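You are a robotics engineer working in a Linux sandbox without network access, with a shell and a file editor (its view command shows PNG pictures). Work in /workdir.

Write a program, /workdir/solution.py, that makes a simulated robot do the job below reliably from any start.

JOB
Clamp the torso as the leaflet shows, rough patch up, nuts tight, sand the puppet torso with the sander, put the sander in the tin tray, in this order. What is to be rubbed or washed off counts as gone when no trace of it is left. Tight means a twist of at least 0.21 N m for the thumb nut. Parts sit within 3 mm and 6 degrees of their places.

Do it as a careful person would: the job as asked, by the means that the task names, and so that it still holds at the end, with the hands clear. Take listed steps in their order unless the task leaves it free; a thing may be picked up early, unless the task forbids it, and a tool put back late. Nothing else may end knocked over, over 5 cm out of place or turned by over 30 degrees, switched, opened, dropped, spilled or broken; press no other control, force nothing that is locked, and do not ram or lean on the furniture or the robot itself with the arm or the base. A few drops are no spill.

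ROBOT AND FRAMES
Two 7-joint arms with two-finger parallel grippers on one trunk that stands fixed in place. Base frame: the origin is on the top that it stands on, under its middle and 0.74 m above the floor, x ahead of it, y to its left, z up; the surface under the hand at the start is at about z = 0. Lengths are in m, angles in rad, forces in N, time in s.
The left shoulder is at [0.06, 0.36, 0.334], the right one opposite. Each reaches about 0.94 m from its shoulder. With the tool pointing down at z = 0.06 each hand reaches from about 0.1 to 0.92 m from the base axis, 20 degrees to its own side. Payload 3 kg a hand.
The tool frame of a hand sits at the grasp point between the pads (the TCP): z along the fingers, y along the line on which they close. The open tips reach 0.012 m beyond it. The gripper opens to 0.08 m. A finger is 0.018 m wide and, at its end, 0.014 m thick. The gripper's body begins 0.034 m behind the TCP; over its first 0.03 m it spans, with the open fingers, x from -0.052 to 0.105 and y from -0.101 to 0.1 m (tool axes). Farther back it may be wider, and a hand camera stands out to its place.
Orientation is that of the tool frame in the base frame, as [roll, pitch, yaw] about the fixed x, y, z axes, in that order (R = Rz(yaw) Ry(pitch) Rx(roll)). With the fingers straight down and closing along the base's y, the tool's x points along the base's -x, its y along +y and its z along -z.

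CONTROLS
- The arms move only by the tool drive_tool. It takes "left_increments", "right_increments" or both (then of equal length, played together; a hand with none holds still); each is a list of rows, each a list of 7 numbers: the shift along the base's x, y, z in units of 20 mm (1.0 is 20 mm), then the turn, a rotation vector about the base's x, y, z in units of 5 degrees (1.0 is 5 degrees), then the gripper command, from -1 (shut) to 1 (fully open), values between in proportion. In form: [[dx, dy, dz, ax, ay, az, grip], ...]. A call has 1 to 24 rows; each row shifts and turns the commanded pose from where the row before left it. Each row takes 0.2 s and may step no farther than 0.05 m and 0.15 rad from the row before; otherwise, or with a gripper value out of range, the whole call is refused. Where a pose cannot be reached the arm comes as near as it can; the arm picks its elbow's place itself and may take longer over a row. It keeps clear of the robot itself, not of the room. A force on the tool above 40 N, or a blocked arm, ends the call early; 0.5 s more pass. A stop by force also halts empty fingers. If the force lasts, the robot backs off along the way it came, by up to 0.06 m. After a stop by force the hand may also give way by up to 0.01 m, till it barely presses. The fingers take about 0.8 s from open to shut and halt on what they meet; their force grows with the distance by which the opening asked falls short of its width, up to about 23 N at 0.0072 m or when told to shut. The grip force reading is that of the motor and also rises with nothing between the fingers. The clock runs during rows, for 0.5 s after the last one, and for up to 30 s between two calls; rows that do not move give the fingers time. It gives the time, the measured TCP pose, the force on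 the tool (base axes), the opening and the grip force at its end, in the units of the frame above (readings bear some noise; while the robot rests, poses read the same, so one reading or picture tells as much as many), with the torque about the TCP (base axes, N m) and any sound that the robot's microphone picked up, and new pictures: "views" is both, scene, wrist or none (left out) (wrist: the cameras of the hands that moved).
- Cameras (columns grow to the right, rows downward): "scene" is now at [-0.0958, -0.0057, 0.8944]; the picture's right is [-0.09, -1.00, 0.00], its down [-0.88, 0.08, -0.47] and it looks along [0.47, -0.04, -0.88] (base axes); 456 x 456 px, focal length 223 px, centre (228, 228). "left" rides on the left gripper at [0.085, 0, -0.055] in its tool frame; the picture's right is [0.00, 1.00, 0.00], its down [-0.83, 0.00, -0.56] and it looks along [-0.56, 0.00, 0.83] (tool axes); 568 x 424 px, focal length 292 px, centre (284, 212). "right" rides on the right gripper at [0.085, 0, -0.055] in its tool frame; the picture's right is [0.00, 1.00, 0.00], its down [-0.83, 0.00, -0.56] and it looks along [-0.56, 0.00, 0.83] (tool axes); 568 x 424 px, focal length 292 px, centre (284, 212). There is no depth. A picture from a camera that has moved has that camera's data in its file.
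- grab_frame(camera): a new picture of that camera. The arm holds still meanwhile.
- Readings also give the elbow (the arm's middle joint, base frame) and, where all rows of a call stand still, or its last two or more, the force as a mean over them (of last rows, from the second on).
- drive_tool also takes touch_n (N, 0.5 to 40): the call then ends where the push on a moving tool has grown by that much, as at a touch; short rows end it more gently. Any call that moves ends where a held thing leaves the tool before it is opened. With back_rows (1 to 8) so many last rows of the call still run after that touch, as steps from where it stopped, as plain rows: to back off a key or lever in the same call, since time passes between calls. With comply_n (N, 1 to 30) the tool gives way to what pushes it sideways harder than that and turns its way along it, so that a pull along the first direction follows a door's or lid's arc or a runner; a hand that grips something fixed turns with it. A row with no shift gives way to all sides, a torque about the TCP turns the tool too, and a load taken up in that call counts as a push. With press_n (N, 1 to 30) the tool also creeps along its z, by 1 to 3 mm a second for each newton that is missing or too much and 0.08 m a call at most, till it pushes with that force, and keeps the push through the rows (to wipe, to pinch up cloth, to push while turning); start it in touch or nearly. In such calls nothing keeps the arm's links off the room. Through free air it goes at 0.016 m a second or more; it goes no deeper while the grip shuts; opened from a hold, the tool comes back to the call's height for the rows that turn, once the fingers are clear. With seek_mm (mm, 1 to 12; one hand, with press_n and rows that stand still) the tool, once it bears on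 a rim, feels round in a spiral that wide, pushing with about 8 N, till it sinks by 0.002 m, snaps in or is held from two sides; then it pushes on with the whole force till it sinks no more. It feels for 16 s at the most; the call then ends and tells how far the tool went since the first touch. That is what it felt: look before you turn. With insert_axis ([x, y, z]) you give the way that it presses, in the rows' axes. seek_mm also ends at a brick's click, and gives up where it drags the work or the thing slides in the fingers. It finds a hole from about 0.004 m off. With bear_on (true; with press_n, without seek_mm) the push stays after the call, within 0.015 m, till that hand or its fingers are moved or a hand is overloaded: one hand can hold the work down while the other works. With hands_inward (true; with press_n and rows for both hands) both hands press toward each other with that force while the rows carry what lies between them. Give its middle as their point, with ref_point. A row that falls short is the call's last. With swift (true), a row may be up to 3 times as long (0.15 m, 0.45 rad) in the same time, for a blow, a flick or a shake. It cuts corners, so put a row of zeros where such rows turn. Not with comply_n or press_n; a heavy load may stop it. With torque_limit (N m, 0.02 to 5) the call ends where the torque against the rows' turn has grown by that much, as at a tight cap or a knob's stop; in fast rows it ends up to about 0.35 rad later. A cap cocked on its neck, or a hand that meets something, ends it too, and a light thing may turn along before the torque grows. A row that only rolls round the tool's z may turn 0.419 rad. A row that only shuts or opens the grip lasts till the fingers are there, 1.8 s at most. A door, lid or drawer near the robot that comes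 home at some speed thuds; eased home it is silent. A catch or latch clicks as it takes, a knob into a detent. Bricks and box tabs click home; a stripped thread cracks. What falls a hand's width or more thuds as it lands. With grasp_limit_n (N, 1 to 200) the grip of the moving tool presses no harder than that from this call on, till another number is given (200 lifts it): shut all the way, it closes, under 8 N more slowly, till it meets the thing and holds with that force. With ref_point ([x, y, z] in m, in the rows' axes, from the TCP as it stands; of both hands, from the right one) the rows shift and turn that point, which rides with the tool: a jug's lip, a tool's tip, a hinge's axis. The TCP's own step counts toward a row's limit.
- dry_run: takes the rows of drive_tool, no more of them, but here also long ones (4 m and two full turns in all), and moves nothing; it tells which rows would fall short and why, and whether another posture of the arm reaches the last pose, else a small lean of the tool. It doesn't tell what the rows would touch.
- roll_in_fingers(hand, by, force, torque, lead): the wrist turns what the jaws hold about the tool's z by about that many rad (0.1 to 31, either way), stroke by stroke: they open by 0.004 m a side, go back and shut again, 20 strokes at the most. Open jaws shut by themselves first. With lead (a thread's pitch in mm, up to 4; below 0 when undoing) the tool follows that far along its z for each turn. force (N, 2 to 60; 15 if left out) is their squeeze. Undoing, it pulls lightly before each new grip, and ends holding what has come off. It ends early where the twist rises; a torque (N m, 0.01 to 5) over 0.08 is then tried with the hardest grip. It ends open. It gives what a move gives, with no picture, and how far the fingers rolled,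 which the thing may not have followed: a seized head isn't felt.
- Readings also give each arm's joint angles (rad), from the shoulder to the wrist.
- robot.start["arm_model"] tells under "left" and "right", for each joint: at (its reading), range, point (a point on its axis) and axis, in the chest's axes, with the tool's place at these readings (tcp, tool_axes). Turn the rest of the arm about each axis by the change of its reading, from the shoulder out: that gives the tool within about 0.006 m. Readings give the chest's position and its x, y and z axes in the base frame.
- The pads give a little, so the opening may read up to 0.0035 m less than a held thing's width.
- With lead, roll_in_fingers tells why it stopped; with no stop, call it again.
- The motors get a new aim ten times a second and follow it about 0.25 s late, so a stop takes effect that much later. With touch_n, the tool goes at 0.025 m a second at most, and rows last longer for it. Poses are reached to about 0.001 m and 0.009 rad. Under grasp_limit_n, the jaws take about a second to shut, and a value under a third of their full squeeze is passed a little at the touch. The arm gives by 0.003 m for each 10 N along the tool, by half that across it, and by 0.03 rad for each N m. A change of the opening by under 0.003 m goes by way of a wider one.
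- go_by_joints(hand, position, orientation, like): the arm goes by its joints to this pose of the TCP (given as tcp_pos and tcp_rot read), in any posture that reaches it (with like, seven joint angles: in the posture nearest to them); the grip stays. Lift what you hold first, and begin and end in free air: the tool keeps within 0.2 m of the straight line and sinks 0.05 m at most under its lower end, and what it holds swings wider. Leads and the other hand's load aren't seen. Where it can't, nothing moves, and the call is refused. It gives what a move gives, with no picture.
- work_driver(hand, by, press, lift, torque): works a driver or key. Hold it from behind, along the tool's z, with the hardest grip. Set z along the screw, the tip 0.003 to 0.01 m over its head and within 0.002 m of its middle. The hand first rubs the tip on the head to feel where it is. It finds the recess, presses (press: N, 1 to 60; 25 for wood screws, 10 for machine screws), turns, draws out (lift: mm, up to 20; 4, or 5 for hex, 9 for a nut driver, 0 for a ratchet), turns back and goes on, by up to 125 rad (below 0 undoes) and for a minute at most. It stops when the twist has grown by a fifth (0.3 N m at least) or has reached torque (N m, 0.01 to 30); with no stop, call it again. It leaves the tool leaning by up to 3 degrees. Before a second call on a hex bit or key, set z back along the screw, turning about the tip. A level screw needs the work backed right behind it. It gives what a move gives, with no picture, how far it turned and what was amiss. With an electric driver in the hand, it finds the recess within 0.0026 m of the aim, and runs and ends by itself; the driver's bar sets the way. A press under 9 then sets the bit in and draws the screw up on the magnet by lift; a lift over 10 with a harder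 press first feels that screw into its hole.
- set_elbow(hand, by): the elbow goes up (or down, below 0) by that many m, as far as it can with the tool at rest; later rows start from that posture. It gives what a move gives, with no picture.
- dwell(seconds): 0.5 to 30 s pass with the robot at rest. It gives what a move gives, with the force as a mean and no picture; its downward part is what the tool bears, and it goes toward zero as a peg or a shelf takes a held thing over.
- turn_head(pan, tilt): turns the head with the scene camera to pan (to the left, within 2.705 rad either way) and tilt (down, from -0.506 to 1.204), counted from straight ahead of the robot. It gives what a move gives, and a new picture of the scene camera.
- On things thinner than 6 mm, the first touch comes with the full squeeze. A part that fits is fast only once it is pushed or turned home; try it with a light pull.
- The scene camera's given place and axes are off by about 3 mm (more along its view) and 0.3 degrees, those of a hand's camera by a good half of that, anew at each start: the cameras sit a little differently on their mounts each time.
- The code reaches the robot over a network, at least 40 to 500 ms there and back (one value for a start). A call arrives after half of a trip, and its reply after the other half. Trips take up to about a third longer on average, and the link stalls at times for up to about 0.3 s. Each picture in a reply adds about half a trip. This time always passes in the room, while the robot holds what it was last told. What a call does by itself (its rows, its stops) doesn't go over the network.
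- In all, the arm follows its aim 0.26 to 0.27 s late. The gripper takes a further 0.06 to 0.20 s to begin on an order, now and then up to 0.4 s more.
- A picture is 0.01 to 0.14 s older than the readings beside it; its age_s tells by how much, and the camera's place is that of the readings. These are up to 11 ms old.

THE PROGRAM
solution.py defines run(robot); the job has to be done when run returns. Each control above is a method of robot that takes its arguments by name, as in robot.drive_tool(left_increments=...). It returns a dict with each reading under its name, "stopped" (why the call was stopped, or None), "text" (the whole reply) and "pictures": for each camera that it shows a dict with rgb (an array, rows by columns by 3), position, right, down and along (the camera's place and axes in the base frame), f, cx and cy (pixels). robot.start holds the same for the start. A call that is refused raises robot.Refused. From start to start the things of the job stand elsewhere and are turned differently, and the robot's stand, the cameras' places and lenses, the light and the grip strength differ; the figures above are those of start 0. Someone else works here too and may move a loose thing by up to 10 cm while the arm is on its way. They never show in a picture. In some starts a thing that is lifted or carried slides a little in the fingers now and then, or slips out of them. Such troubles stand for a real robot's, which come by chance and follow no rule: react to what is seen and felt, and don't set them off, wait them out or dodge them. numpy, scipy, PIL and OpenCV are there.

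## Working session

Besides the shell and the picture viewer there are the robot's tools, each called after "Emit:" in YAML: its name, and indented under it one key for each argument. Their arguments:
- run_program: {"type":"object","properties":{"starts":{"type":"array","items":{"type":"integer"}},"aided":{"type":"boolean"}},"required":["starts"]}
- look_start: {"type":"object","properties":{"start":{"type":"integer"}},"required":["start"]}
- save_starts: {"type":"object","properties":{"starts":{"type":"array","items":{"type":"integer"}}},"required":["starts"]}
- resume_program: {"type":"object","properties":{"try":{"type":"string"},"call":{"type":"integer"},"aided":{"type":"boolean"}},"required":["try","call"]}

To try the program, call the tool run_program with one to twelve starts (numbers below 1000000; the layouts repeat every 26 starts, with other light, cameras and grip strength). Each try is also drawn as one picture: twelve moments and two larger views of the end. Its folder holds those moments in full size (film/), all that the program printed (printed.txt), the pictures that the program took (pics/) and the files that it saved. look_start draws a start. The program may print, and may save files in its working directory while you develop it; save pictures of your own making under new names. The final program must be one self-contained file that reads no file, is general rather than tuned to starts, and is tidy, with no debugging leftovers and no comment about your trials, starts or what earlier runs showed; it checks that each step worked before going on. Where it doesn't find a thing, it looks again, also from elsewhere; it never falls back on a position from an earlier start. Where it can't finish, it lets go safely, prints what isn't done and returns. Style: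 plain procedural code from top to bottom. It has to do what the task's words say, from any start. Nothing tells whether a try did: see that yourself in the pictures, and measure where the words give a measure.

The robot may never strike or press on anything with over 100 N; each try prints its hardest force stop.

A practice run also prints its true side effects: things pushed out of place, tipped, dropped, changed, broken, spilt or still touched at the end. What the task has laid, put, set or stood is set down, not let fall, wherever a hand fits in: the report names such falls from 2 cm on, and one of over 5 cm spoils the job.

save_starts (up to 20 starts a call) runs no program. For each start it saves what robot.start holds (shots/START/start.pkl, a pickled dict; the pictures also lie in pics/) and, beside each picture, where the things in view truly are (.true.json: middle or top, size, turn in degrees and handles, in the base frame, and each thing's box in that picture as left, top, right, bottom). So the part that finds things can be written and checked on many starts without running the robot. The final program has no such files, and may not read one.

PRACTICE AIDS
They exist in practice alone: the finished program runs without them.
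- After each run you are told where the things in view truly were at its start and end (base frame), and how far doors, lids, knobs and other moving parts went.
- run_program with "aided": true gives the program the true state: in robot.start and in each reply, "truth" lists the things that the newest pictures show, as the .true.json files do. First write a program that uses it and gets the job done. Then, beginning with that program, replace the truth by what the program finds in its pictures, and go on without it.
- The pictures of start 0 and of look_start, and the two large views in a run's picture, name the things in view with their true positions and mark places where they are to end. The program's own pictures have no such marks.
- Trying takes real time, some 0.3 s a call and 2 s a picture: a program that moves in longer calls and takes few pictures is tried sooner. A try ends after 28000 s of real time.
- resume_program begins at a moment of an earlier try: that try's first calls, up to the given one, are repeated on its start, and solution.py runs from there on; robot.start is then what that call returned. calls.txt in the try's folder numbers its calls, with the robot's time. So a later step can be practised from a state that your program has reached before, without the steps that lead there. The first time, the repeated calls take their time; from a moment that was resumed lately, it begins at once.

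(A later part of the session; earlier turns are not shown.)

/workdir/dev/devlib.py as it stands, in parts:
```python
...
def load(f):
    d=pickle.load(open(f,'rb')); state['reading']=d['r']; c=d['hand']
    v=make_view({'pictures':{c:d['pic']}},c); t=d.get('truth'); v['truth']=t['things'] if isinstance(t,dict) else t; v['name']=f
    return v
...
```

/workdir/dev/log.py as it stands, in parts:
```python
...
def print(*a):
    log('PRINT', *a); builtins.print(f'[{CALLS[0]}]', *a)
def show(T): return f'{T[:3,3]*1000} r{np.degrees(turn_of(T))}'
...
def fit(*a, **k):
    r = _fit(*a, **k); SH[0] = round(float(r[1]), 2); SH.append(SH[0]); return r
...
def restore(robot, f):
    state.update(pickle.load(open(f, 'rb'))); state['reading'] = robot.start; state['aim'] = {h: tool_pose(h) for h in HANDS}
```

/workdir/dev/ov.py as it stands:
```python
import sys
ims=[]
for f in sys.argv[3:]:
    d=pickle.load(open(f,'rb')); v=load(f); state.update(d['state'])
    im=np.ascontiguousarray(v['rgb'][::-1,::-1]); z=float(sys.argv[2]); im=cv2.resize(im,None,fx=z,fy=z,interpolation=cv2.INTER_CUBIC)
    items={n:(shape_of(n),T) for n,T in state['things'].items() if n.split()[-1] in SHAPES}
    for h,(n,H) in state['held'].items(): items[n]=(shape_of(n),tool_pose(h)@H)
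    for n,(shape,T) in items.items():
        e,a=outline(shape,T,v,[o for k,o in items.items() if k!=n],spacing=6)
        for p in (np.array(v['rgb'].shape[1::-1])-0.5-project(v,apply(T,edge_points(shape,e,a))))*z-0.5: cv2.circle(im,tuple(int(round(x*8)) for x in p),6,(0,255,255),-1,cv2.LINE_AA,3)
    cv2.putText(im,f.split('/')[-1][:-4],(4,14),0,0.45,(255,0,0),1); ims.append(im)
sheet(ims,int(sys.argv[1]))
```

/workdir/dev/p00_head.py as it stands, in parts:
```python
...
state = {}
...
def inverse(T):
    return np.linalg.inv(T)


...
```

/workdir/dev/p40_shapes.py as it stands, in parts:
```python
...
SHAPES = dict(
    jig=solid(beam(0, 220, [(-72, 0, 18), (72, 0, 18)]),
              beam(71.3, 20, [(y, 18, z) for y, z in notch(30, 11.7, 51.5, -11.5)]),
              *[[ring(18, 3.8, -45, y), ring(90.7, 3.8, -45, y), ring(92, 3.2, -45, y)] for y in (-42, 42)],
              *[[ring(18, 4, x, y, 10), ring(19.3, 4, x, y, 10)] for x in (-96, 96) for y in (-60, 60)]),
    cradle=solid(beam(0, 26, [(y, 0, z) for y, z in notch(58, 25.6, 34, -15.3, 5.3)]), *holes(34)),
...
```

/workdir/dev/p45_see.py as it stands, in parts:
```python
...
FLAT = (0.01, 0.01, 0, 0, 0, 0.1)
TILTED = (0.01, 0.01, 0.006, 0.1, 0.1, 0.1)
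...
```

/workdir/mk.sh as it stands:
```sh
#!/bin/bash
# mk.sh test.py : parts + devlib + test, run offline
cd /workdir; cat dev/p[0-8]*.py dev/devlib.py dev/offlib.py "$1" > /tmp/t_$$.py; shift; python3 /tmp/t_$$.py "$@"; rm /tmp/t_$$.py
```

Emit:
resume_program:
  try: "028_start2"
  call: 225

```text
start 2: the program ran to its end; ended at 379 s after 25 calls; force stops 0; side effects: jig nut0 is still touched; picture: runs/033_start2/film.png
truly, at the start (base frame, m): waist cradle middle [0.129, -0.072, 0.017], turned 161.0 degrees; puppet torso middle [0.239, 0.307, 0.025], turned 125.0 degrees; clamp bar middle [0.296, -0.303, 0.013], turned -118.0 degrees; thumb nut middle [0.291, -0.382, 0.009], turned 22.0 degrees; thumb nut middle [0.389, -0.209, 0.009], turned 91.0 degrees; sander middle [0.484, -0.16, 0.016], turned 51.0 degrees; jig tray top [0.465, -0.307, 0.004], turned -87.0 degrees; leaflet middle [0.534, 0.05, 0.133], turned -54.0 degrees; tin tray middle [0.465, -0.307, 0.009], turned -87.0 degrees; torso rest middle [0.211, 0.214, 0.014], turned -71.0 degrees
truly, at the end (base frame, m): waist cradle middle [0.26, -0.054, 0.035], turned 126.0 degrees; puppet torso middle [0.29, -0.096, 0.052], turned -55.0 degrees; clamp bar middle [0.26, -0.055, 0.065], turned -54.0 degrees; thumb nut middle [0.569, -0.319, 0.129], turned -72.0 degrees; thumb nut middle [0.389, -0.209, 0.009], turned 91.0 degrees; sander middle [0.484, -0.16, 0.016], turned 51.0 degrees; jig tray top [0.465, -0.307, 0.004], turned -87.0 degrees; tin tray middle [0.465, -0.307, 0.009], turned -87.0 degrees; leaflet middle [0.534, 0.05, 0.133], turned -54.0 degrees
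q7=0.5 ok  [ 0.15 -0.01  0.18  2.45 -2.19 -0.47  0.5 ] [-0.   -0.    0.01  0.    0.01  0.   -0.  ] 2.6
q7=0 ok  [ 0.15 -0.01  0.18  2.45 -2.19 -0.47  0.  ] [ 0.    0.    0.   -0.   -0.01  0.    0.01] 1.6
q7=-0.3 ok  [ 0.15 -0.01  0.18  2.45 -2.19 -0.47 -0.3 ] [ 0.   -0.   -0.    0.    0.01  0.   -0.  ] 1.2
q7=-0.6 ok  [ 0.15 -0.01  0.18  2.45 -2.19 -0.47 -0.6 ] [ 0.01  0.   -0.   -0.   -0.01 -0.    0.01] 1.3
q7=-1 ok  [ 0.15 -0.01  0.18  2.45 -2.19 -0.47 -1.  ] [ 0.01  0.   -0.01  0.    0.01  0.    0.  ] 1.5
q7=-2 ok  [ 0.15 -0.01  0.18  2.45 -2.19 -0.47 -2.  ] [ 0.01  0.   -0.   -0.   -0.01  0.    0.01] 2.4
q6=0 ok  [ 0.15 -0.01  0.18  2.45 -2.19  0.    1.6 ] [ 0.02  0.   -0.02 -0.    0.01 -0.   -0.01] 1.6
q6=0.15 ok  [ 0.15 -0.01  0.18  2.45 -2.19  0.15  1.6 ] [ 0.02  0.   -0.02  0.    0.01  0.   -0.01] 1.0
q6=0.25 ok  [ 0.15 -0.01  0.18  2.45 -2.19  0.25  1.6 ] [ 0.02  0.   -0.02  0.    0.01  0.   -0.01] 1.1
q6=0.4 ok  [ 0.15 -0.01  0.18  2.45 -2.19  0.4   1.6 ] [ 0.02  0.   -0.02 -0.    0.   -0.    0.  ] 1.1
1/8 ok  [ 0.15  0.02  0.15  2.44 -1.95 -0.35  1.57] [-0.01  0.    0.01  0.    0.02 -0.01 -0.02] 1.3
2/8 ok  [ 0.15  0.04  0.12  2.44 -1.7  -0.23  1.53] [-0.04 -0.    0.04  0.01  0.03  0.   -0.03] 1.2
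3/8 ok  [ 0.15  0.07  0.09  2.43 -1.45 -0.11  1.5 ] [-0.06  0.    0.06 -0.   -0.01  0.    0.01] 1.4
4/8 ok  [ 0.15  0.1   0.06  2.42 -1.21  0.01  1.47] [-0.08  0.    0.08 -0.01 -0.05  0.01  0.04] 1.2
5/8 ok  [ 0.16  0.12  0.02  2.42 -0.96  0.13  1.43] [-0.  0.  0. -0. -0. -0.  0.] 1.2
6/8 ok  [ 0.16  0.15 -0.01  2.41 -0.71  0.25  1.4 ] [-0.05  0.    0.05 -0.   -0.01  0.    0.01] 1.3
7/8 ok  [ 0.16  0.17 -0.04  2.41 -0.47  0.37  1.36] [-0.  0.  0. -0. -0.  0. -0.] 1.2
8/8 ok  [ 0.16  0.2  -0.07  2.4  -0.22  0.49  1.33] [ 0.01 -0.   -0.02  0.    0.01 -0.   -0.01] 1.2
free ok  [ 0.16  0.2  -0.07  2.4  -0.22  0.49  1.33] [ 0.01 -0.   -0.01  0.    0.01 -0.   -0.01] 1.0
```

```bash
cd /workdir; cat runs/028_start3/printed.txt | cut -c1-150 | head -8; cut -c1-200 runs/028_start3/log.txt | awk -F'[][]' '($2>=12 && $2<=12) || ($2>=95 && $2<=175)' | grep -v "^\[[0-9]*\] v" | head -130
```

```text
[181] Setback in "put the bar over the torso": the bar could not be taken
[262] Setback in "put the bar over the torso": the bar could not be taken
[345] Setback in "put the bar over the torso": the bar could not be taken
[589] Setback in "tighten the first nut": the first nut does not get tight
[631] Setback in "sand the rough patch": the right arm found no way to bring the sander
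[632] Setback in "sand the rough patch": the right arm found no way to bring the sander
[634] Setback in "sand the rough patch": the right arm found no way to bring the sander
[634] Setback in "sand the rough patch": the right arm found no way to bring the sander
[12]   go_by l  [361.3 566.8 716.4] F [-0.3  0.3 -0.1] gap 80.0 
[96] check torso 0.98 [ 5.9  0.5 52.1] r[ 0.3 -0.2 -0.2] err [-0.6 -0.3  0.1] yaw -99/-99.0 tilt 0/0
[96] ===== put the bar over the torso t 154.2 cpu 34
[96] best_grasp bar n=4 cost inf left
[96] best_grasp bar n=900 cost 3.2 left
[97]   go_by r  [395.9 -13.8 554.7] F [ 0.1 -0.7 -0.5] gap 69.8 
[98]   go_by r  [ 386.7 -524.1  716.2] F [-0.3  0.6  0.1] gap 69.8 
[99]   go_by l  [485.9 108.3 280.9] F [ 0.1 -0.3  0.5] gap 80.0 
[100]   go_by l  [  77.6 -179.6  154.3] F [0.4 0.  0.1] gap 80.0 
[101]   drive l  [  77.6 -179.8  154.1] F [ 0.4 -0.4  0.9] gap 54.0 
[103] search bar 0.86 [ 108.9 -201.9    0. ] r[ 0.   0.  57.1] err [0.9 1.1 0. ] yaw 57/-123.0 tilt 0/0
[104]   go_by l  [  76.4 -180.8   64.3] F [-0.5  0.3  0.9] gap 54.0 
[107]   drive l  [  76.7 -179.8  134.2] F [ 0.6 -0.4 -0.4] gap 54.0 
[107] best_grasp bar n=4 cost inf left
[107] best_grasp bar n=900 cost 3.7 left
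[108]   go_by l  [  77.1 -180.4  157.9] F [ 0.9  0.6 -0.5] gap 54.0 
[109]   drive l  [  76.9 -181.2  158. ] F [ 0.3 -1.2 -0.9] gap 60.1 
[111] search bar 0.91 [ 109. -202.    0.] r[ 0.  0. 57.] err [1. 1. 0.] yaw 57/-123.0 tilt 0/0
[112]   go_by l  [  77.  -180.8   67.7] F [-0.2 -0.7 -0.9] gap 60.1 
[115]   drive l  [  75.8 -181.6  137.9] F [0.1 0.3 0.2] gap 60.1 
[115] best_grasp bar n=4 cost inf left
[115] best_grasp bar n=900 cost 3.6 left
[116]   go_by l  [288.4 -78.6 185.4] F [ 0.1  0.2 -0.2] gap 60.1 
[117]   go_by l  [  73.3 -178.5  153.1] F [-0.3  0.3 -0.2] gap 60.1 
[118]   drive l  [  73.6 -178.5  153. ] F [-0.4 -0.2  0. ] gap 50.2 
[120] search bar 0.87 [ 107.4 -202.1    0. ] r[  -0.    -0.  -123.1] err [-0.6  0.9  0. ] yaw -123/-123.0 tilt 0/0
[121]   go_by l  [  71.2 -178.6   62.5] F [-0.6 -0.5 -0.3] gap 50.2 
[124]   drive l  [  70.6 -177.6  132.7] F [-0.8  0.7 -0.2] gap 50.2 
[124] best_grasp bar n=4 cost inf left
[124] best_grasp bar n=900 cost 3.4 left
[125]   go_by l  [391.5 -11.5 185.3] F [-0.5  0.1 -0.1] gap 50.2 
[126]   go_by l  [  77.  -182.9  153.6] F [-0.3  0.7 -0.1] gap 50.2 
[127]   drive l  [  77.1 -182.8  153.5] F [-0.4 -0.3  0.8] gap 55.1 
[129] search bar 0.85 [ 108.8 -201.6    0. ] r[  -0.    -0.  -123.1] err [0.8 1.4 0. ] yaw -123/-123.0 tilt 0/0
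[130]   go_by l  [  79.1 -182.    63.2] F [ 0.7  0.2 -0.6] gap 55.1 
[133]   drive l  [  80.3 -182.1  132.7] F [-0.5  0.5  0.6] gap 55.1 
[133] best_grasp bar n=4 cost inf left
[133] best_grasp bar n=900 cost 3.7 left
[134]   go_by l  [  79.9 -183.2  154.8] F [ 0.  -0.6  0.4] gap 55.1 
[135]   drive l  [  79.8 -182.7  154.1] F [-0.4  0.7  0. ] gap 52.7 
[137] search bar 0.78 [ 109.  -201.8    0. ] r[ 0.  0. 57.] err [1.  1.2 0. ] yaw 57/-123.0 tilt 0/0
[138]   go_by l  [  80.1 -183.4   64.3] F [0.1 0.5 0.2] gap 52.7 
[141]   drive l  [  79.7 -182.6  132.8] F [ 0.3 -0.3  0. ] gap 52.7 
[141] best_grasp bar n=4 cost inf left
[141] best_grasp bar n=900 cost 3.4 left
[142]   go_by l  [  79.3 -182.4  156.7] F [-0.6 -0.7  0. ] gap 52.7 
[143]   drive l  [  79.2 -182.5  156.5] F [-0.3 -0.1  0.3] gap 55.5 
[145] search bar 0.87 [ 108.9 -202.     0. ] r[ 0.  0. 57.] err [0.9 1.  0. ] yaw 57/-123.0 tilt 0/0
[146]   go_by l  [  79.2 -182.5   66.9] F [ 0.6  0.7 -0.1] gap 55.5 
[149]   drive l  [  80.4 -181.5  137.1] F [-0.2  0.6 -0.4] gap 55.5 
[149] best_grasp bar n=4 cost inf left
[149] best_grasp bar n=900 cost 3.6 left
[150]   go_by l  [  78.2 -182.2  155.1] F [-0.3 -0.4 -0.5] gap 55.5 
[151]   drive l  [  78.3 -182.4  154.6] F [-0.3 -0.3  0. ] gap 52.7 
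[153] search bar 0.8 [ 108.9 -201.9    0. ] r[  -0.    -0.  -123.1] err [0.9 1.1 0. ] yaw -123/-123.0 tilt 0/0
[154]   go_by l  [  79.3 -182.4   64.8] F [-0.7 -0.3  0.1] gap 52.7 
[157]   drive l  [  80.2 -182.7  133.7] F [ 0.5  0.2 -0.7] gap 52.7 
[157] best_grasp bar n=4 cost inf left
[157] best_grasp bar n=900 cost 3.7 left
[158]   go_by l  [  82.7 -185.   153.2] F [-0.1  0.2  0.2] gap 52.7 
[159]   drive l  [  82.5 -185.   153.4] F [0.  0.4 0.4] gap 52.7 
[161] search bar 0.8 [ 109.1 -202.     0. ] r[ 0.   0.  56.9] err [1.1 1.  0. ] yaw 57/-123.0 tilt 0/0
[162]   go_by l  [  83.4 -185.2   63.4] F [-0.1  0.8 -0.2] gap 52.7 
[165]   drive l  [  81.7 -185.4  132.9] F [-0.3 -0.2 -0.6] gap 52.7 
[165] best_grasp bar n=4 cost inf left
[165] best_grasp bar n=900 cost 3.9 left
[166]   go_by l  [  93.  -191.3  152.9] F [ 0.4 -0.2  1.2] gap 52.7 
[167]   drive l  [  92.8 -191.4  152.9] F [-0.1  0.   0. ] gap 59.1 
[169] search bar 0.9 [ 109.2 -202.4    0. ] r[ 0.   0.  56.9] err [1.2 0.6 0. ] yaw 57/-123.0 tilt 0/0
[170]   go_by l  [  92.1 -191.6   63.2] F [0.2 0.3 1. ] gap 59.1 
[173]   drive l  [  91.9 -191.7  134. ] F [0.2 0.  0.4] gap 59.1 
[173] best_grasp bar n=4 cost inf left
[173] best_grasp bar n=900 cost 3.6 left
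[174]   go_by l  [  74.8 -179.5  154.8] F [-0.1 -0.2 -0.3] gap 59.1 
[175]   drive l  [  74.7 -179.6  154.7] F [-0.9 -0.4 -0.3] gap 51.7 
```

```bash
cd /workdir; grep -E "^\[(103|106|111|114|120|123)\] v" runs/028_start3/log.txt; ./mk.sh dev/ov.py 2 1 runs/028_start3/v025.pkl runs/028_start3/v026.pkl runs/028_start3/v029.pkl runs/028_start3/v030.pkl
```

```text
[103] v025 left
[106] v026 left
[111] v027 left
[114] v028 left
[120] v029 left
[123] v030 left
```

View /workdir/v/a.png

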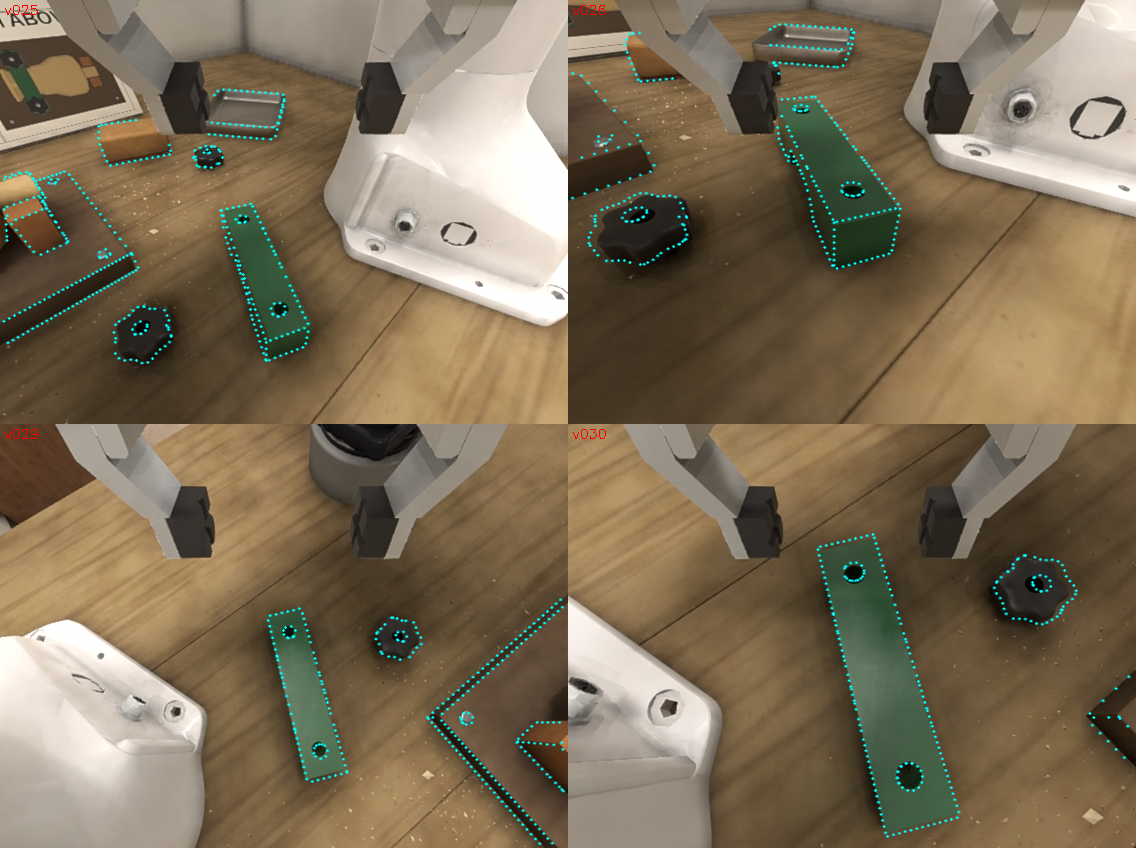

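```bash
cd /workdir; grep calibrate runs/028_start3/log.txt; cat > dev/t31.py <<'EOF'
for n in (26,28,30,32,34):
    v=restore(f'runs/028_start3/v{n:03d}.pkl'); T=state['things']['bar']
    for fr in (FLAT,TILTED):
        now,share=fit(SHAPES['bar'],T,[v],fr); print(n,round(share,2),show(inverse(T)@now))
    e=state['camera_error']['left']
    now,share=fit(SHAPES['bar'],T,[v],FLAT,camera_freedom=[0.002]*3+[0.004]*3); print(n,'cam',round(share,2),show(inverse(T)@now),show(state['camera_error']['left']))
EOF
./mk.sh dev/t31.py;  cut -c1-200 runs/028_start3/log.txt | awk -F'[][]' '($2>=345)' | grep -v "^\[[0-9]*\] v" | grep -E "stop|=====|PRINT|roll|check" | sed 's/stops so far.*//' | uniq | awk '!/go_by/ || /stopped/' | grep -vE "drive . +\[.*gap [0-9.]+ $" | head -60
```

```text
[23] calibrate right 0.91 jig [278.2 -54.7   0. ] r[ -0.   -0.  -99.2] cam [-1.4 -1.1  0.1] r[-0.1 -0.1 -0.1]
[513] calibrate left 0.9 jig [279.5 -53.7   0. ] r[ -0.   -0.  -99.4] cam [-0.5  0.5 -3. ] r[0. 0. 0.]
26 0.57 [ 0.1681 -1.7649  0.    ] rot [ 0.      0.     -0.3233]
26 0.98 [ 1.1565  1.9944 -3.2411] rot [0.3126 0.0267 0.0158]
26 cam 0.96 [1.0458 1.5508 0.    ] rot [ 0.      0.     -0.0463] [-0.1323  2.434  -2.2327] rot [ 0.0835 -0.0149 -0.0239]
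28 0.51 [-0.3617 -1.5942  0.    ] rot [ 0.      0.     -0.3712]
28 0.97 [ 1.1066  1.7308 -3.2739] rot [ 0.3448 -0.2188  0.1489]
28 cam 0.96 [0.8665 1.2693 0.    ] rot [0.     0.     0.0346] [-0.0167  2.4875 -2.3115] rot [ 0.1039 -0.0069 -0.0092]
30 0.5 [-0.0784 -0.957   0.    ] rot [ 0.      0.     -0.0311]
30 1.0 [-0.1147 -0.0148 -2.7713] rot [ 0.1498  0.0897 -0.0364]
30 cam 1.0 [-0.0669 -0.1608  0.    ] rot [ 0.      0.     -0.0253] [ 0.1026  0.7668 -2.6368] rot [-0.0535  0.0163  0.0027]
32 0.55 [ 0.0227 -1.6218  0.    ] rot [ 0.      0.     -0.1587]
32 0.97 [ 1.0781  2.0399 -3.0744] rot [ 0.3154 -0.0155  0.2174]
32 cam 0.97 [0.9901 1.5444 0.    ] rot [0.     0.     0.1501] [ 0.1223  2.4446 -2.1108] rot [ 0.1099 -0.0423 -0.0459]
34 0.56 [-0.1071 -1.4687  0.    ] rot [ 0.    0.   -0.24]
34 0.99 [ 0.7086  2.2304 -2.7624] rot [ 0.3848 -0.0318  0.0685]
34 cam 0.98 [0.6664 1.6233 0.    ] rot [0.     0.     0.0128] [-0.1719  2.5068 -1.9349] rot [ 0.1957 -0.0441 -0.0786]
[345] PRINT Setback in "put the bar over the torso": the bar could not be taken
[414]   drive l {'touch_n': 3} [349.1 180.1  18.2] F [-0.4  0.3  1.1] gap 25.7 stopped in row 6 (left hand): TOUCH
[454]   drive r {'touch_n': 4} [251.2  -3.7 118.6] F [ 0.1  0.1 -0.2] gap 25.1 stopped in row 4 (right hand): TOUCH
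[455]   drive r {'touch_n': 4} [251.4  -3.5 118.3] F [-1.1 -0.8  1.6] gap 25.1 stopped in row 2 (right hand): TOUCH
[474]   drive r {'touch_n': 4} [250.3  -6.  118.8] F [-0.8  0.5  0.4] gap 25.1 stopped in row 3 (right hand): TOUCH
[475]   drive r {'touch_n': 4} [250.2  -6.  118.8] F [0.4 0.1 1.3] gap 25.1 stopped in row 2 (right hand): TOUCH
[482]   drive r {'touch_n': 4} [249.4  -3.5 118.6] F [ 2.7 -0.6  1.5] gap 25.1 stopped in row 4 (right hand): TOUCH
[483]   drive r {'touch_n': 4} [249.8  -3.6 118.1] F [ 0.7 -0.5  0.1] gap 25.1 stopped in row 2 (right hand): TOUCH
[496]   drive r {'touch_n': 4} [249.8  -4.8  98.6] F [ 0.5  1.3 -0.2] gap 25.1 stopped in row 10 (right hand): TOUCH
[497]   drive r {'touch_n': 4} [249.9  -4.5  78.9] F [-0.5  0.1  0.1] gap 25.1 stopped in row 8 (right hand): TOUCH
[501] check bar 1.0 [-44.7  -0.7  52.3] r[  1.   -0.9 180. ] err [ 0.3 -0.   0.4] yaw 81/81.0 tilt 1/0
[501] ===== start the first nut t 743.1 cpu 184
[539]   drive l {'press_n': 5, 'seek_mm': 3} [244.4  -3.4  99.7] F [ 0.8 -1.  -0.4] gap 30.7 stopped in row 4 (left hand): it sank and bears again, or is held from two sides
[540] ===== run the first nut down t 802.2 cpu 188
[541]   roll_ l {'by': 20, 'torque': 0.32} [244.6  -3.4  95.3] F [-0.2 -0.1 -0.4] gap 48.0 fingers rolled: 15.708 / strokes: 6
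[542]   roll_ l {'by': 20, 'torque': 0.32} [244.8  -3.2  93. ] F [-0.4  1.   0.1] gap 48.0 fingers rolled: 16.406 / strokes: 6
[543]   roll_ l {'by': 20, 'torque': 0.32} [244.9  -3.4  92.2] F [-0.1  0.6 -0.5] gap 48.0 fingers rolled: 4.538 / strokes: 5 / stopped: the twist at the wrist rose to the torque asked for
[546] check first nut 0.99 [-45.2 -42.1  78.5] r[  0.    0.  -44.2] err [0.7 1.4 1.1] yaw -143/6.0 tilt 0/0
[546] ===== start the second nut t 979.9 cpu 189
[570]   drive l {'press_n': 5, 'seek_mm': 3} [328.1 -17.6 101.8] F [-1.9  1.8  4.6] gap 30.7 stopped in row 4 (left hand): it sank and bears again, or is held from two sides
[571] ===== run the second nut down t 1029.8 cpu 191
[572]   roll_ l {'by': 20, 'torque': 0.32} [327.6 -17.2  99. ] F [-1.1  1.2  0.7] gap 47.9 fingers rolled: 19.373 / strokes: 7
[573]   roll_ l {'by': 20, 'torque': 0.32} [327.7 -16.6  96.3] F [-0.8 -1.   0. ] gap 47.9 fingers rolled: 15.708 / strokes: 6
[574]   roll_ l {'by': 20, 'torque': 0.32} [327.2 -17.1  96.7] F [0.8 0.  1. ] gap 47.9 fingers rolled: 2.112 / strokes: 3 / stopped: the twist at the wrist rose to the torque asked for
[577] check second nut 0.82 [-44.9  43.   78. ] r[ 0.   0.  46.1] err [0.7 0.7 0.5] yaw -53/37.0 tilt 0/0
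[577] ===== tighten the first nut t 1193.7 cpu 191
[585]   roll_ l {'by': 4, 'torque': 0.45} [245.8  -4.4  95.4] F [ 0.1 -0.8 -1. ] gap 31.2 
[586]   roll_ l {'by': 20, 'torque': 0.32} [245.1  -2.3 103.2] F [-0.2  0.7 -0.3] gap 47.7 
[587]   roll_ l {'by': 20, 'torque': 0.32} [244.3  -6.3 104.8] F [ 0.  -0.6  0.5] gap 47.8 
[588]   roll_ l {'by': 20, 'torque': 0.32} [243.8  -3.8 107.7] F [-0.5  0.   0.9] gap 0.0 
[589]   roll_ l {'by': 20, 'torque': 0.32} [243.8  -3.7 107.8] F [ 0.2 -0.3  0.9] gap 0.0 
[589] PRINT Setback in "tighten the first nut": the first nut does not get tight
[594]   dwell 
[597]   drive l {'touch_n': 4} [244.5  -2.3  91.3] F [0.1 0.9 0.8] gap 47.8 
[599]   roll_ l {'by': 4, 'torque': 0.45} [244.6  -3.1  96.5] F [-0.5 -0.5 -0.2] gap 47.8 
[600]   roll_ l {'by': 20, 'torque': 0.32} [244.6  -3.   96.3] F [0.6 0.7 0.3] gap 47.9 
[602]   dwell 
[603] check first nut 0.82 [-44.1 -42.1  78.8] r[0.  0.  0.9] err [-0.1  0.7  1.3] yaw -98/-8.0 tilt 0/0
[603] ===== tighten the second nut t 1417.9 cpu 193
[609]   dwell 
[612]   drive r {'touch_n': 4} [328.  -16.7  90.7] F [ 0.1  0.  -0.4] gap 48.1 
[614]   roll_ r {'by': 4, 'torque': 0.45} [330.4 -18.2  93.8] F [ 1.5 -0.2  0.2] gap 48.1 
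[615]   roll_ r {'by': 20, 'torque': 0.32} [330.2 -18.6  94. ] F [ 0.7  0.2 -0.9] gap 48.1 
[617]   dwell 
[618] check second nut 0.86 [-44.3  42.7  78.7] r[ 0.   0.  36.8] err [-0.2 -1.   1.3] yaw -62/27.0 tilt 0/0
[618] ===== sand the rough patch t 1473.8 cpu 194
[621]   dwell 
[624]   dwell 
[626]   drive r {'touch_n': 6} [ 334.3 -271.5   25.9] F [0.  0.5 0.8] gap 74.1 
[630]   dwell 
[631] PRINT Setback in "sand the rough patch": the right arm found no way to bring the sander
[632] PRINT Setback in "sand the rough patch": the right arm found no way to bring the sander
[634] PRINT Setback in "sand the rough patch": the right arm found no way to bring the sander
[634] ===== let go safely t 1514.0 cpu 211
[634] PRINT Setback in "let go safely": the right arm found no way to bring the sander
[634] PRINT Not done: sand the rough patch; put the sander in the tray; take the hands clear
```

```bash
cd /workdir; cut -c1-330 runs/028_start3/log.txt | awk -F'[][]' '($2>=432 && $2<=499)' | grep -v "^\[[0-9]*\] v" | grep -v dwell | cut -c1-150| head -80
```

```text
[432] load bar 0.92 moved [ 0.3 -0.2  0. ] r[-0.1 -0.2 -0.2] err [-0.6  0.1  0.1] yaw 157/157.0 tilt 0/0
[433]   go_by r  [249.5  -5.5 146.4] F [-0.2  0.3 -0.2] gap 25.1 
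[435] load bar 0.9 moved [ 0.3  0.8 -0.3] r[ 0.  0. -0.] err [ 0.1 -0.8  0.3] yaw 81/81.0 tilt 0/0
[435] refit_jig 0.95 [278.7 -55.    0. ] r[ -0.   -0.  -99.3]
[436]   go_by r  [250.5  -3.7 122.7] F [ 0.7  0.7 -0.9] gap 25.1 
[438] load bar 0.92 moved [-0.5  0.3  0.4] r[0.2 0.1 0. ] err [-0.4 -0.5 -0.2] yaw 81/80.0 tilt 0/1
[438] refit_jig 0.95 [278.9 -55.3   0. ] r[ -0.   -0.  -99.2]
[439]   go_by r  [250.5  -3.8 122.4] F [ 0.2 -0.5 -1.3] gap 25.1 
[441] load bar 0.91 moved [ 0.1 -0.2  0. ] r[-0.1 -0.   0. ] err [-0.3 -0.4  0.3] yaw 81/80.0 tilt 0/0
[441] refit_jig 0.95 [279.  -55.1   0. ] r[ -0.   -0.  -99.3]
[442]   go_by r  [251.4  -5.1 123.2] F [-0.1  0.3  0.2] gap 25.1 
[444] load bar 0.89 moved [-0.4 -0.1  0.1] r[0.1 0.1 0. ] err [-0.8 -0.5 -0. ] yaw 81/80.0 tilt 0/0
[444] refit_jig 0.92 [278.7 -55.3   0. ] r[ -0.   -0.  -99.3]
[445]   go_by r  [251.5  -3.9 124. ] F [ 0.8  0.3 -0.9] gap 25.1 
[447] load bar 0.89 moved [-0.   0.   0.1] r[-0.1  0.  -0. ] err [-0.7 -0.2 -0.2] yaw 81/81.0 tilt 0/0
[447] refit_jig 0.96 [278.7 -55.2   0. ] r[ -0.   -0.  -99.3]
[448]   go_by r  [250.   -4.8 122.6] F [ 0.6  1.2 -0.6] gap 25.1 
[450] load bar 0.88 moved [ 0.2  0.4 -0. ] r[ 0.1 -0.1 -0. ] err [-0.8 -0.7 -0.7] yaw 81/81.0 tilt 0/0
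[450] refit_jig 0.95 [279.1 -55.5   0. ] r[ -0.   -0.  -99.2]
[451]   go_by r  [251.8  -3.4 123.9] F [ 0.4  0.3 -0.5] gap 25.1 
[453] load bar 0.91 moved [ 0.  -0.4 -0.2] r[-0.2 -0.1 -0. ] err [-0.5 -0.1 -0.4] yaw 81/81.0 tilt 0/0
[453] refit_jig 0.95 [278.8 -54.9   0. ] r[ -0.   -0.  -99.3]
[454]   drive r {'touch_n': 4} [251.2  -3.7 118.6] F [ 0.1  0.1 -0.2] gap 25.1 stopped in row 4 (right hand): TOUCH
[455]   drive r {'touch_n': 4} [251.4  -3.5 118.3] F [-1.1 -0.8  1.6] gap 25.1 stopped in row 2 (right hand): TOUCH
[456]   drive r  [251.5  -4.9 126.2] F [0.1 0.1 0.4] gap 25.1 
[458] load bar 0.87 moved [-0.1  0.1  0.3] r[0.1 0.1 0. ] err [-0.4 -0.3 -0. ] yaw 81/81.0 tilt 0/0
[458] refit_jig 0.95 [278.9 -55.2   0. ] r[ -0.   -0.  -99.3]
[459]   go_by r  [250.1  -3.9 123.6] F [ 0.  -0.1 -0.6] gap 25.1 
[461] load bar 0.9 moved [ 0.3 -0.2 -0.3] r[ 0.  -0.1 -0. ] err [-0.5 -0.2 -0.4] yaw 81/81.0 tilt 0/0
[461] refit_jig 0.95 [279.1 -55.1   0. ] r[ -0.   -0.  -99.2]
[462]   go_by r  [249.2  -4.9 123.4] F [-0.1  0.3 -0.7] gap 25.1 
[464] load bar 0.91 moved [ 0.1  0.3 -0.1] r[ 0. -0.  0.] err [-0.4 -1.   0.2] yaw 81/81.0 tilt 1/0
[464] refit_jig 0.95 [279.1 -55.2   0. ] r[ -0.   -0.  -99.2]
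[465]   go_by r  [250.4  -4.8 122.2] F [0.1 0.5 0.4] gap 25.1 
[467] load bar 0.89 moved [-0.1  0.1 -0. ] r[0.1 0.  0. ] err [-0.4 -0.5 -0.7] yaw 81/81.0 tilt 0/0
[467] refit_jig 0.94 [278.8 -55.4   0. ] r[ -0.   -0.  -99.3]
[468]   go_by r  [248.9  -4.8 123.2] F [-0.7  0.4  0.1] gap 25.1 
[470] load bar 0.91 moved [ 0.  -0.2 -0.1] r[ 0. -0.  0.] err [-0.5 -0.9 -0.4] yaw 81/81.0 tilt 0/1
[470] refit_jig 0.95 [278.8 -55.1   0. ] r[ -0.   -0.  -99.3]
[471]   go_by r  [249.9  -5.6 122.8] F [-0.2  0.6 -0.4] gap 25.1 
[473] load bar 0.9 moved [ 0.2 -0.   0.1] r[-0.1  0.   0.1] err [-0.1 -0.9 -0.3] yaw 81/81.0 tilt 0/0
[473] refit_jig 0.92 [279.  -55.2   0. ] r[ -0.   -0.  -99.2]
[474]   drive r {'touch_n': 4} [250.3  -6.  118.8] F [-0.8  0.5  0.4] gap 25.1 stopped in row 3 (right hand): TOUCH
[475]   drive r {'touch_n': 4} [250.2  -6.  118.8] F [0.4 0.1 1.3] gap 25.1 stopped in row 2 (right hand): TOUCH
[476]   drive r  [250.3  -6.7 126.4] F [-0.5  0.2 -0.6] gap 25.1 
[478] load bar 0.91 moved [-0.4 -0.   0.1] r[ 0.1  0.  -0. ] err [-0.5 -1.   0.2] yaw 81/81.0 tilt 0/0
[478] refit_jig 0.94 [278.6 -55.3   0. ] r[ -0.   -0.  -99.3]
[479]   go_by r  [249.1  -4.2 123.1] F [0.5 0.1 0. ] gap 25.1 
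[481] load bar 0.91 moved [ 0.3  0.2 -0.2] r[-0.  0. -0.] err [-0.4 -0.8  0.1] yaw 81/81.0 tilt 0/0
[481] refit_jig 0.95 [278.8 -55.2   0. ] r[ -0.   -0.  -99.2]
[482]   drive r {'touch_n': 4} [249.4  -3.5 118.6] F [ 2.7 -0.6  1.5] gap 25.1 stopped in row 4 (right hand): TOUCH
[483]   drive r {'touch_n': 4} [249.8  -3.6 118.1] F [ 0.7 -0.5  0.1] gap 25.1 stopped in row 2 (right hand): TOUCH
[484]   drive r  [249.7  -2.7 126. ] F [ 0.  -0.7  0. ] gap 25.1 
[486] load bar 0.92 moved [ 0.1 -0.1 -0.1] r[ 0.1  0.  -0. ] err [ 0.3 -0.4 -0.1] yaw 81/81.0 tilt 0/0
[486] refit_jig 0.97 [278.8 -55.2   0. ] r[ -0.   -0.  -99.3]
[487]   go_by r  [249.4  -5.5 122.9] F [ 0.9  1.4 -1.1] gap 25.1 
[489] load bar 0.91 moved [-0.1 -0.1 -0.2] r[0.  0.  0.1] err [ 0.  -0.8  0.4] yaw 81/81.0 tilt 0/0
[489] refit_jig 0.96 [278.7 -55.1   0. ] r[ -0.   -0.  -99.3]
[490]   go_by r  [248.4  -4.1 123.2] F [ 0.9 -0.4 -0.5] gap 25.1 
[492] load bar 0.88 moved [0.2 0.1 0.2] r[-0.1  0.  -0.1] err [ 0.3 -0.4  0.4] yaw 81/81.0 tilt 0/1
[492] refit_jig 0.95 [279.  -55.1   0. ] r[ -0.   -0.  -99.3]
[493]   go_by r  [249.6  -4.8 122.6] F [ 0.2 -1.1 -0.2] gap 25.1 
[495] load bar 0.91 moved [ 0.  -0.  -0.3] r[0. 0. 0.] err [ 0.2 -0.3 -0.1] yaw 81/81.0 tilt 0/0
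[495] refit_jig 0.94 [279.  -55.1   0. ] r[ -0.   -0.  -99.2]
[496]   drive r {'touch_n': 4} [249.8  -4.8  98.6] F [ 0.5  1.3 -0.2] gap 25.1 stopped in row 10 (right hand): TOUCH
[497]   drive r {'touch_n': 4} [249.9  -4.5  78.9] F [-0.5  0.1  0.1] gap 25.1 stopped in row 8 (right hand): TOUCH
[498]   drive r  [249.4  -4.6  78.7] F [-1.2  0.1  0.2] gap 39.3 
[499]   drive r  [250.7  -3.9 140.5] F [0.3 0.1 0.5] gap 39.3 
```

```bash
cd /workdir; cut -c1-400 runs/028_start3/log.txt | awk -F'[][]' '($2>=566 && $2<=618)' | grep -v "^\[[0-9]*\] v" | grep -v dwell ; python3 - <<'EOF'
import pickle,glob
for i in range(130,147):
    d=pickle.load(open(f'runs/028_start3/v{i:03d}.pkl','rb')); h=d['hand']; print(i,h,d['r'][h+'_tcp_pos'],d['r'][h+'_joint angles'])
EOF
```

```text
[566] load second nut 0 moved [-0.  0.  0.] r[0. 0. 0.] err [-0.1  0.1  2.2] yaw -69/71.0 tilt 0/0
[566] refit_jig 0.74 [278.9 -53.5   0. ] r[ -0.   -0.  -99.3]
[567]   go_by l  [327.8 -16.  109.5] F [1. 0. 0.] gap 30.7 
[569] load second nut 0 moved [-0.  0.  0.] r[0. 0. 0.] err [-0.2 -0.   1.9] yaw -69/71.0 tilt 0/0
[569] refit_jig 0.69 [278.9 -53.7   0. ] r[ -0.   -0.  -99.3]
[570]   drive l {'press_n': 5, 'seek_mm': 3} [328.1 -17.6 101.8] F [-1.9  1.8  4.6] gap 30.7 stopped in row 4 (left hand): it sank and bears again, or is held from two sides
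[571]   drive l {'press_n': 3, 'torque_limit': 0.15} [327.6 -17.6 101.6] F [-3.1  1.7  4.2] gap 30.7 
[571] ===== run the second nut down t 1029.8 cpu 191
[572]   roll_ l {'by': 20, 'torque': 0.32} [327.6 -17.2  99. ] F [-1.1  1.2  0.7] gap 47.9 fingers rolled: 19.373 / strokes: 7
[573]   roll_ l {'by': 20, 'torque': 0.32} [327.7 -16.6  96.3] F [-0.8 -1.   0. ] gap 47.9 fingers rolled: 15.708 / strokes: 6
[574]   roll_ l {'by': 20, 'torque': 0.32} [327.2 -17.1  96.7] F [0.8 0.  1. ] gap 47.9 fingers rolled: 2.112 / strokes: 3 / stopped: the twist at the wrist rose to the torque asked for
[575]   drive l  [327.1 -16.2 139. ] F [-0.5 -0.8 -0.2] gap 47.9 
[577] check second nut 0.82 [-44.9  43.   78. ] r[ 0.   0.  46.1] err [0.7 0.7 0.5] yaw -53/37.0 tilt 0/0
[577] ===== tighten the first nut t 1193.7 cpu 191
[577] best_grasp first nut n=6 cost 0.4 left
[578]   go_by l  [244.7  -2.8 142.6] F [ 0.2  0.  -0.4] gap 47.9 
[579]   drive l  [244.8  -2.7 142.5] F [ 0.5 -0.3  0.3] gap 47.9 
[581] refit_jig 0.95 [279.4 -53.6   0. ] r[ -0.   -0.  -99.3]
[582]   go_by l  [245.   -2.6 112.7] F [ 0.6 -0.7  0.5] gap 47.9 
[583]   drive l {'touch_n': 4} [244.8  -1.8  92. ] F [ 0.4 -0.4 -0.3] gap 47.9 
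[584]   go_by l  [244.9  -1.8  92.1] F [0.8 0.2 0.2] gap 47.9 
[585]   roll_ l {'by': 4, 'torque': 0.45} [245.8  -4.4  95.4] F [ 0.1 -0.8 -1. ] gap 31.2 stops so far: 1, the hardest at 40 N / stopped: the force on the tool passed its limit at 40 N (the readings are from after the stop)
[586]   roll_ l {'by': 20, 'torque': 0.32} [245.1  -2.3 103.2] F [-0.2  0.7 -0.3] gap 47.7 stops so far: 1, the hardest at 40 N / fingers rolled: 14.137 / strokes: 6
[587]   roll_ l {'by': 20, 'torque': 0.32} [244.3  -6.3 104.8] F [ 0.  -0.6  0.5] gap 47.8 stops so far: 1, the hardest at 40 N / fingers rolled: 15.708 / strokes: 6
[588]   roll_ l {'by': 20, 'torque': 0.32} [243.8  -3.8 107.7] F [-0.5  0.   0.9] gap 0.0 stops so far: 2, the hardest at 40 N / stopped: the force on the tool passed its limit at 40 N (the readings are from after the stop)
[589]   roll_ l {'by': 20, 'torque': 0.32} [243.8  -3.7 107.8] F [ 0.2 -0.3  0.9] gap 0.0 stops so far: 2, the hardest at 40 N / fingers rolled: 0.0 / strokes: 0 / stopped: the jaws are shut, and hold nothing
[589] PRINT Setback in "tighten the first nut": the first nut does not get tight
[590]   drive l  [243.8  -3.7 107.8] F [ 0.1 -0.7  0.5] gap 14.1 stops so far: 2, the hardest at 40 N
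[591]   drive l  [244.   -2.5 144.3] F [-1.1 -0.6  0.4] gap 14.1 stops so far: 2, the hardest at 40 N
[591] best_grasp first nut n=6 cost 0.6 left
[592]   go_by l  [245.4  -2.6 142.8] F [ 0.1 -0.4  0.3] gap 14.1 stops so far: 2, the hardest at 40 N
[593]   drive l  [245.4  -2.6 142.7] F [-0.3 -0.6 -0.4] gap 47.8 stops so far: 2, the hardest at 40 N
[595] refit_jig 0.95 [279.4 -53.6   0. ] r[ -0.   -0.  -99.3]
[596]   go_by l  [245.7  -2.4 113. ] F [ 0.  -0.3  0.4] gap 47.8 stops so far: 2, the hardest at 40 N
[597]   drive l {'touch_n': 4} [244.5  -2.3  91.3] F [0.1 0.9 0.8] gap 47.8 stops so far: 2, the hardest at 40 N
[598]   go_by l  [245.7  -2.5  92.2] F [-0.3 -0.3  0.5] gap 47.8 stops so far: 2, the hardest at 40 N
[599]   roll_ l {'by': 4, 'torque': 0.45} [244.6  -3.1  96.5] F [-0.5 -0.5 -0.2] gap 47.8 stops so far: 2, the hardest at 40 N / fingers rolled: 3.997 / strokes: 2
[600]   roll_ l {'by': 20, 'torque': 0.32} [244.6  -3.   96.3] F [0.6 0.7 0.3] gap 47.9 stops so far: 2, the hardest at 40 N / fingers rolled: 0.017 / strokes: 2 / stopped: the twist at the wrist rose to the torque asked for
[601]   drive l  [243.8  -3.6 140.9] F [0.2 0.2 0.3] gap 47.9 stops so far: 2, the hardest at 40 N
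[603] check first nut 0.82 [-44.1 -42.1  78.8] r[0.  0.  0.9] err [-0.1  0.7  1.3] yaw -98/-8.0 tilt 0/0
[603] ===== tighten the second nut t 1417.9 cpu 193
[603] best_grasp second nut n=6 cost 0.3 right
[604]   go_by l  [430.1 114.5 274.8] F [-0.3  0.4  0.3] gap 47.9 stops so far: 2, the hardest at 40 N
[605]   go_by l  [361.4 566.9 717.2] F [0.1 0.  1.2] gap 47.9 stops so far: 2, the hardest at 40 N
[606]   go_by r  [ 432.2 -137.8  569. ] F [-0.3  0.1  0. ] gap 39.3 stops so far: 2, the hardest at 40 N
[607]   go_by r  [328.4 -16.1 141.8] F [ 0.8  0.5 -0.4] gap 39.3 stops so far: 2, the hardest at 40 N
[608]   drive r  [328.  -16.2 141.7] F [-0.1 -0.2  0.4] gap 48.1 stops so far: 2, the hardest at 40 N
[610] refit_jig 0.9 [278.6 -55.    0. ] r[ -0.   -0.  -99.2]
[611]   go_by r  [327.1 -17.7 111.3] F [-1.1  0.  -1.3] gap 48.1 stops so far: 2, the hardest at 40 N
[612]   drive r {'touch_n': 4} [328.  -16.7  90.7] F [ 0.1  0.  -0.4] gap 48.1 stops so far: 2, the hardest at 40 N
[613]   go_by r  [327.1 -16.6  91.7] F [ 0.  -0.1 -0.5] gap 48.1 stops so far: 2, the hardest at 40 N
[614]   roll_ r {'by': 4, 'torque': 0.45} [330.4 -18.2  93.8] F [ 1.5 -0.2  0.2] gap 48.1 stops so far: 2, the hardest at 40 N / fingers rolled: 3.997 / strokes: 2
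[615]   roll_ r {'by': 20, 'torque': 0.32} [330.2 -18.6  94. ] F [ 0.7  0.2 -0.9] gap 48.1 stops so far: 2, the hardest at 40 N / fingers rolled: 0.017 / strokes: 2 / stopped: the twist at the wrist rose to the torque asked for
[616]   drive r  [330.5 -18.6 140.7] F [ 0.9  0.5 -0.1] gap 48.1 stops so far: 2, the hardest at 40 N
[618] check second nut 0.86 [-44.3  42.7  78.7] r[ 0.   0.  36.8] err [-0.2 -1.   1.3] yaw -62/27.0 tilt 0/0
[618] ===== sand the rough patch t 1473.8 cpu 194
[618] best_grasp sander n=2 cost 6.9 left
[618] best_grasp sander n=900 cost 3.0 right
130 left [0.2453, -0.0024, 0.1344] [0.949, -0.017, 0.15, 2.709, 0.0, 0.449, -2.208]
131 left [0.2454, -0.0027, 0.1092] [0.942, 0.066, 0.15, 2.702, -0.014, 0.375, -2.203]
132 left [0.2453, -0.0027, 0.1091] [0.946, 0.066, 0.147, 2.705, -0.033, 0.368, -2.176]
133 left [0.2462, -0.0029, 0.1092] [0.944, 0.068, 0.148, 2.697, -0.024, 0.387, -2.185]
134 left [0.2442, -0.0035, 0.1394] [0.073, -0.058, 1.049, 2.704, 0.113, 0.469, -1.623]
135 left [0.2565, -0.2894, 0.1491] [0.595, 0.815, 0.834, 1.648, -0.693, 1.0, 1.203]
136 left [0.2561, -0.2899, 0.0589] [0.668, 0.955, 0.728, 1.623, -0.784, 0.876, 1.173]
137 left [0.2547, -0.2914, 0.1327] [0.658, 0.808, 0.752, 1.649, -0.651, 0.951, 1.105]
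138 left [0.3291, -0.0163, 0.1338] [0.609, 0.122, 0.33, 2.524, -0.091, 0.506, 0.853]
139 left [0.3269, -0.0159, 0.1099] [0.618, 0.187, 0.314, 2.532, -0.134, 0.431, 0.887]
140 left [0.3278, -0.016, 0.1096] [0.616, 0.188, 0.314, 2.531, -0.134, 0.431, 0.885]
141 left [0.327, -0.0164, 0.1388] [-0.133, 0.211, 1.044, 2.517, -0.356, 0.55, -1.904]
142 left [0.2448, -0.0028, 0.1425] [0.12, -0.072, 1.004, 2.704, 0.129, 0.48, 0.323]
143 left [0.2454, -0.0026, 0.1427] [0.019, -0.086, 1.108, 2.702, 0.166, 0.485, 0.297]
144 left [0.2439, -0.0038, 0.1409] [-0.579, 0.482, 1.56, 2.646, -0.838, 0.674, -3.004]
145 right [0.328, -0.0162, 0.1417] [0.881, 0.031, 0.028, 2.616, -0.005, 0.49, -2.59]
146 right [0.3304, -0.0185, 0.1404] [0.382, 0.04, 0.511, 2.615, -0.047, 0.494, -1.681]
```

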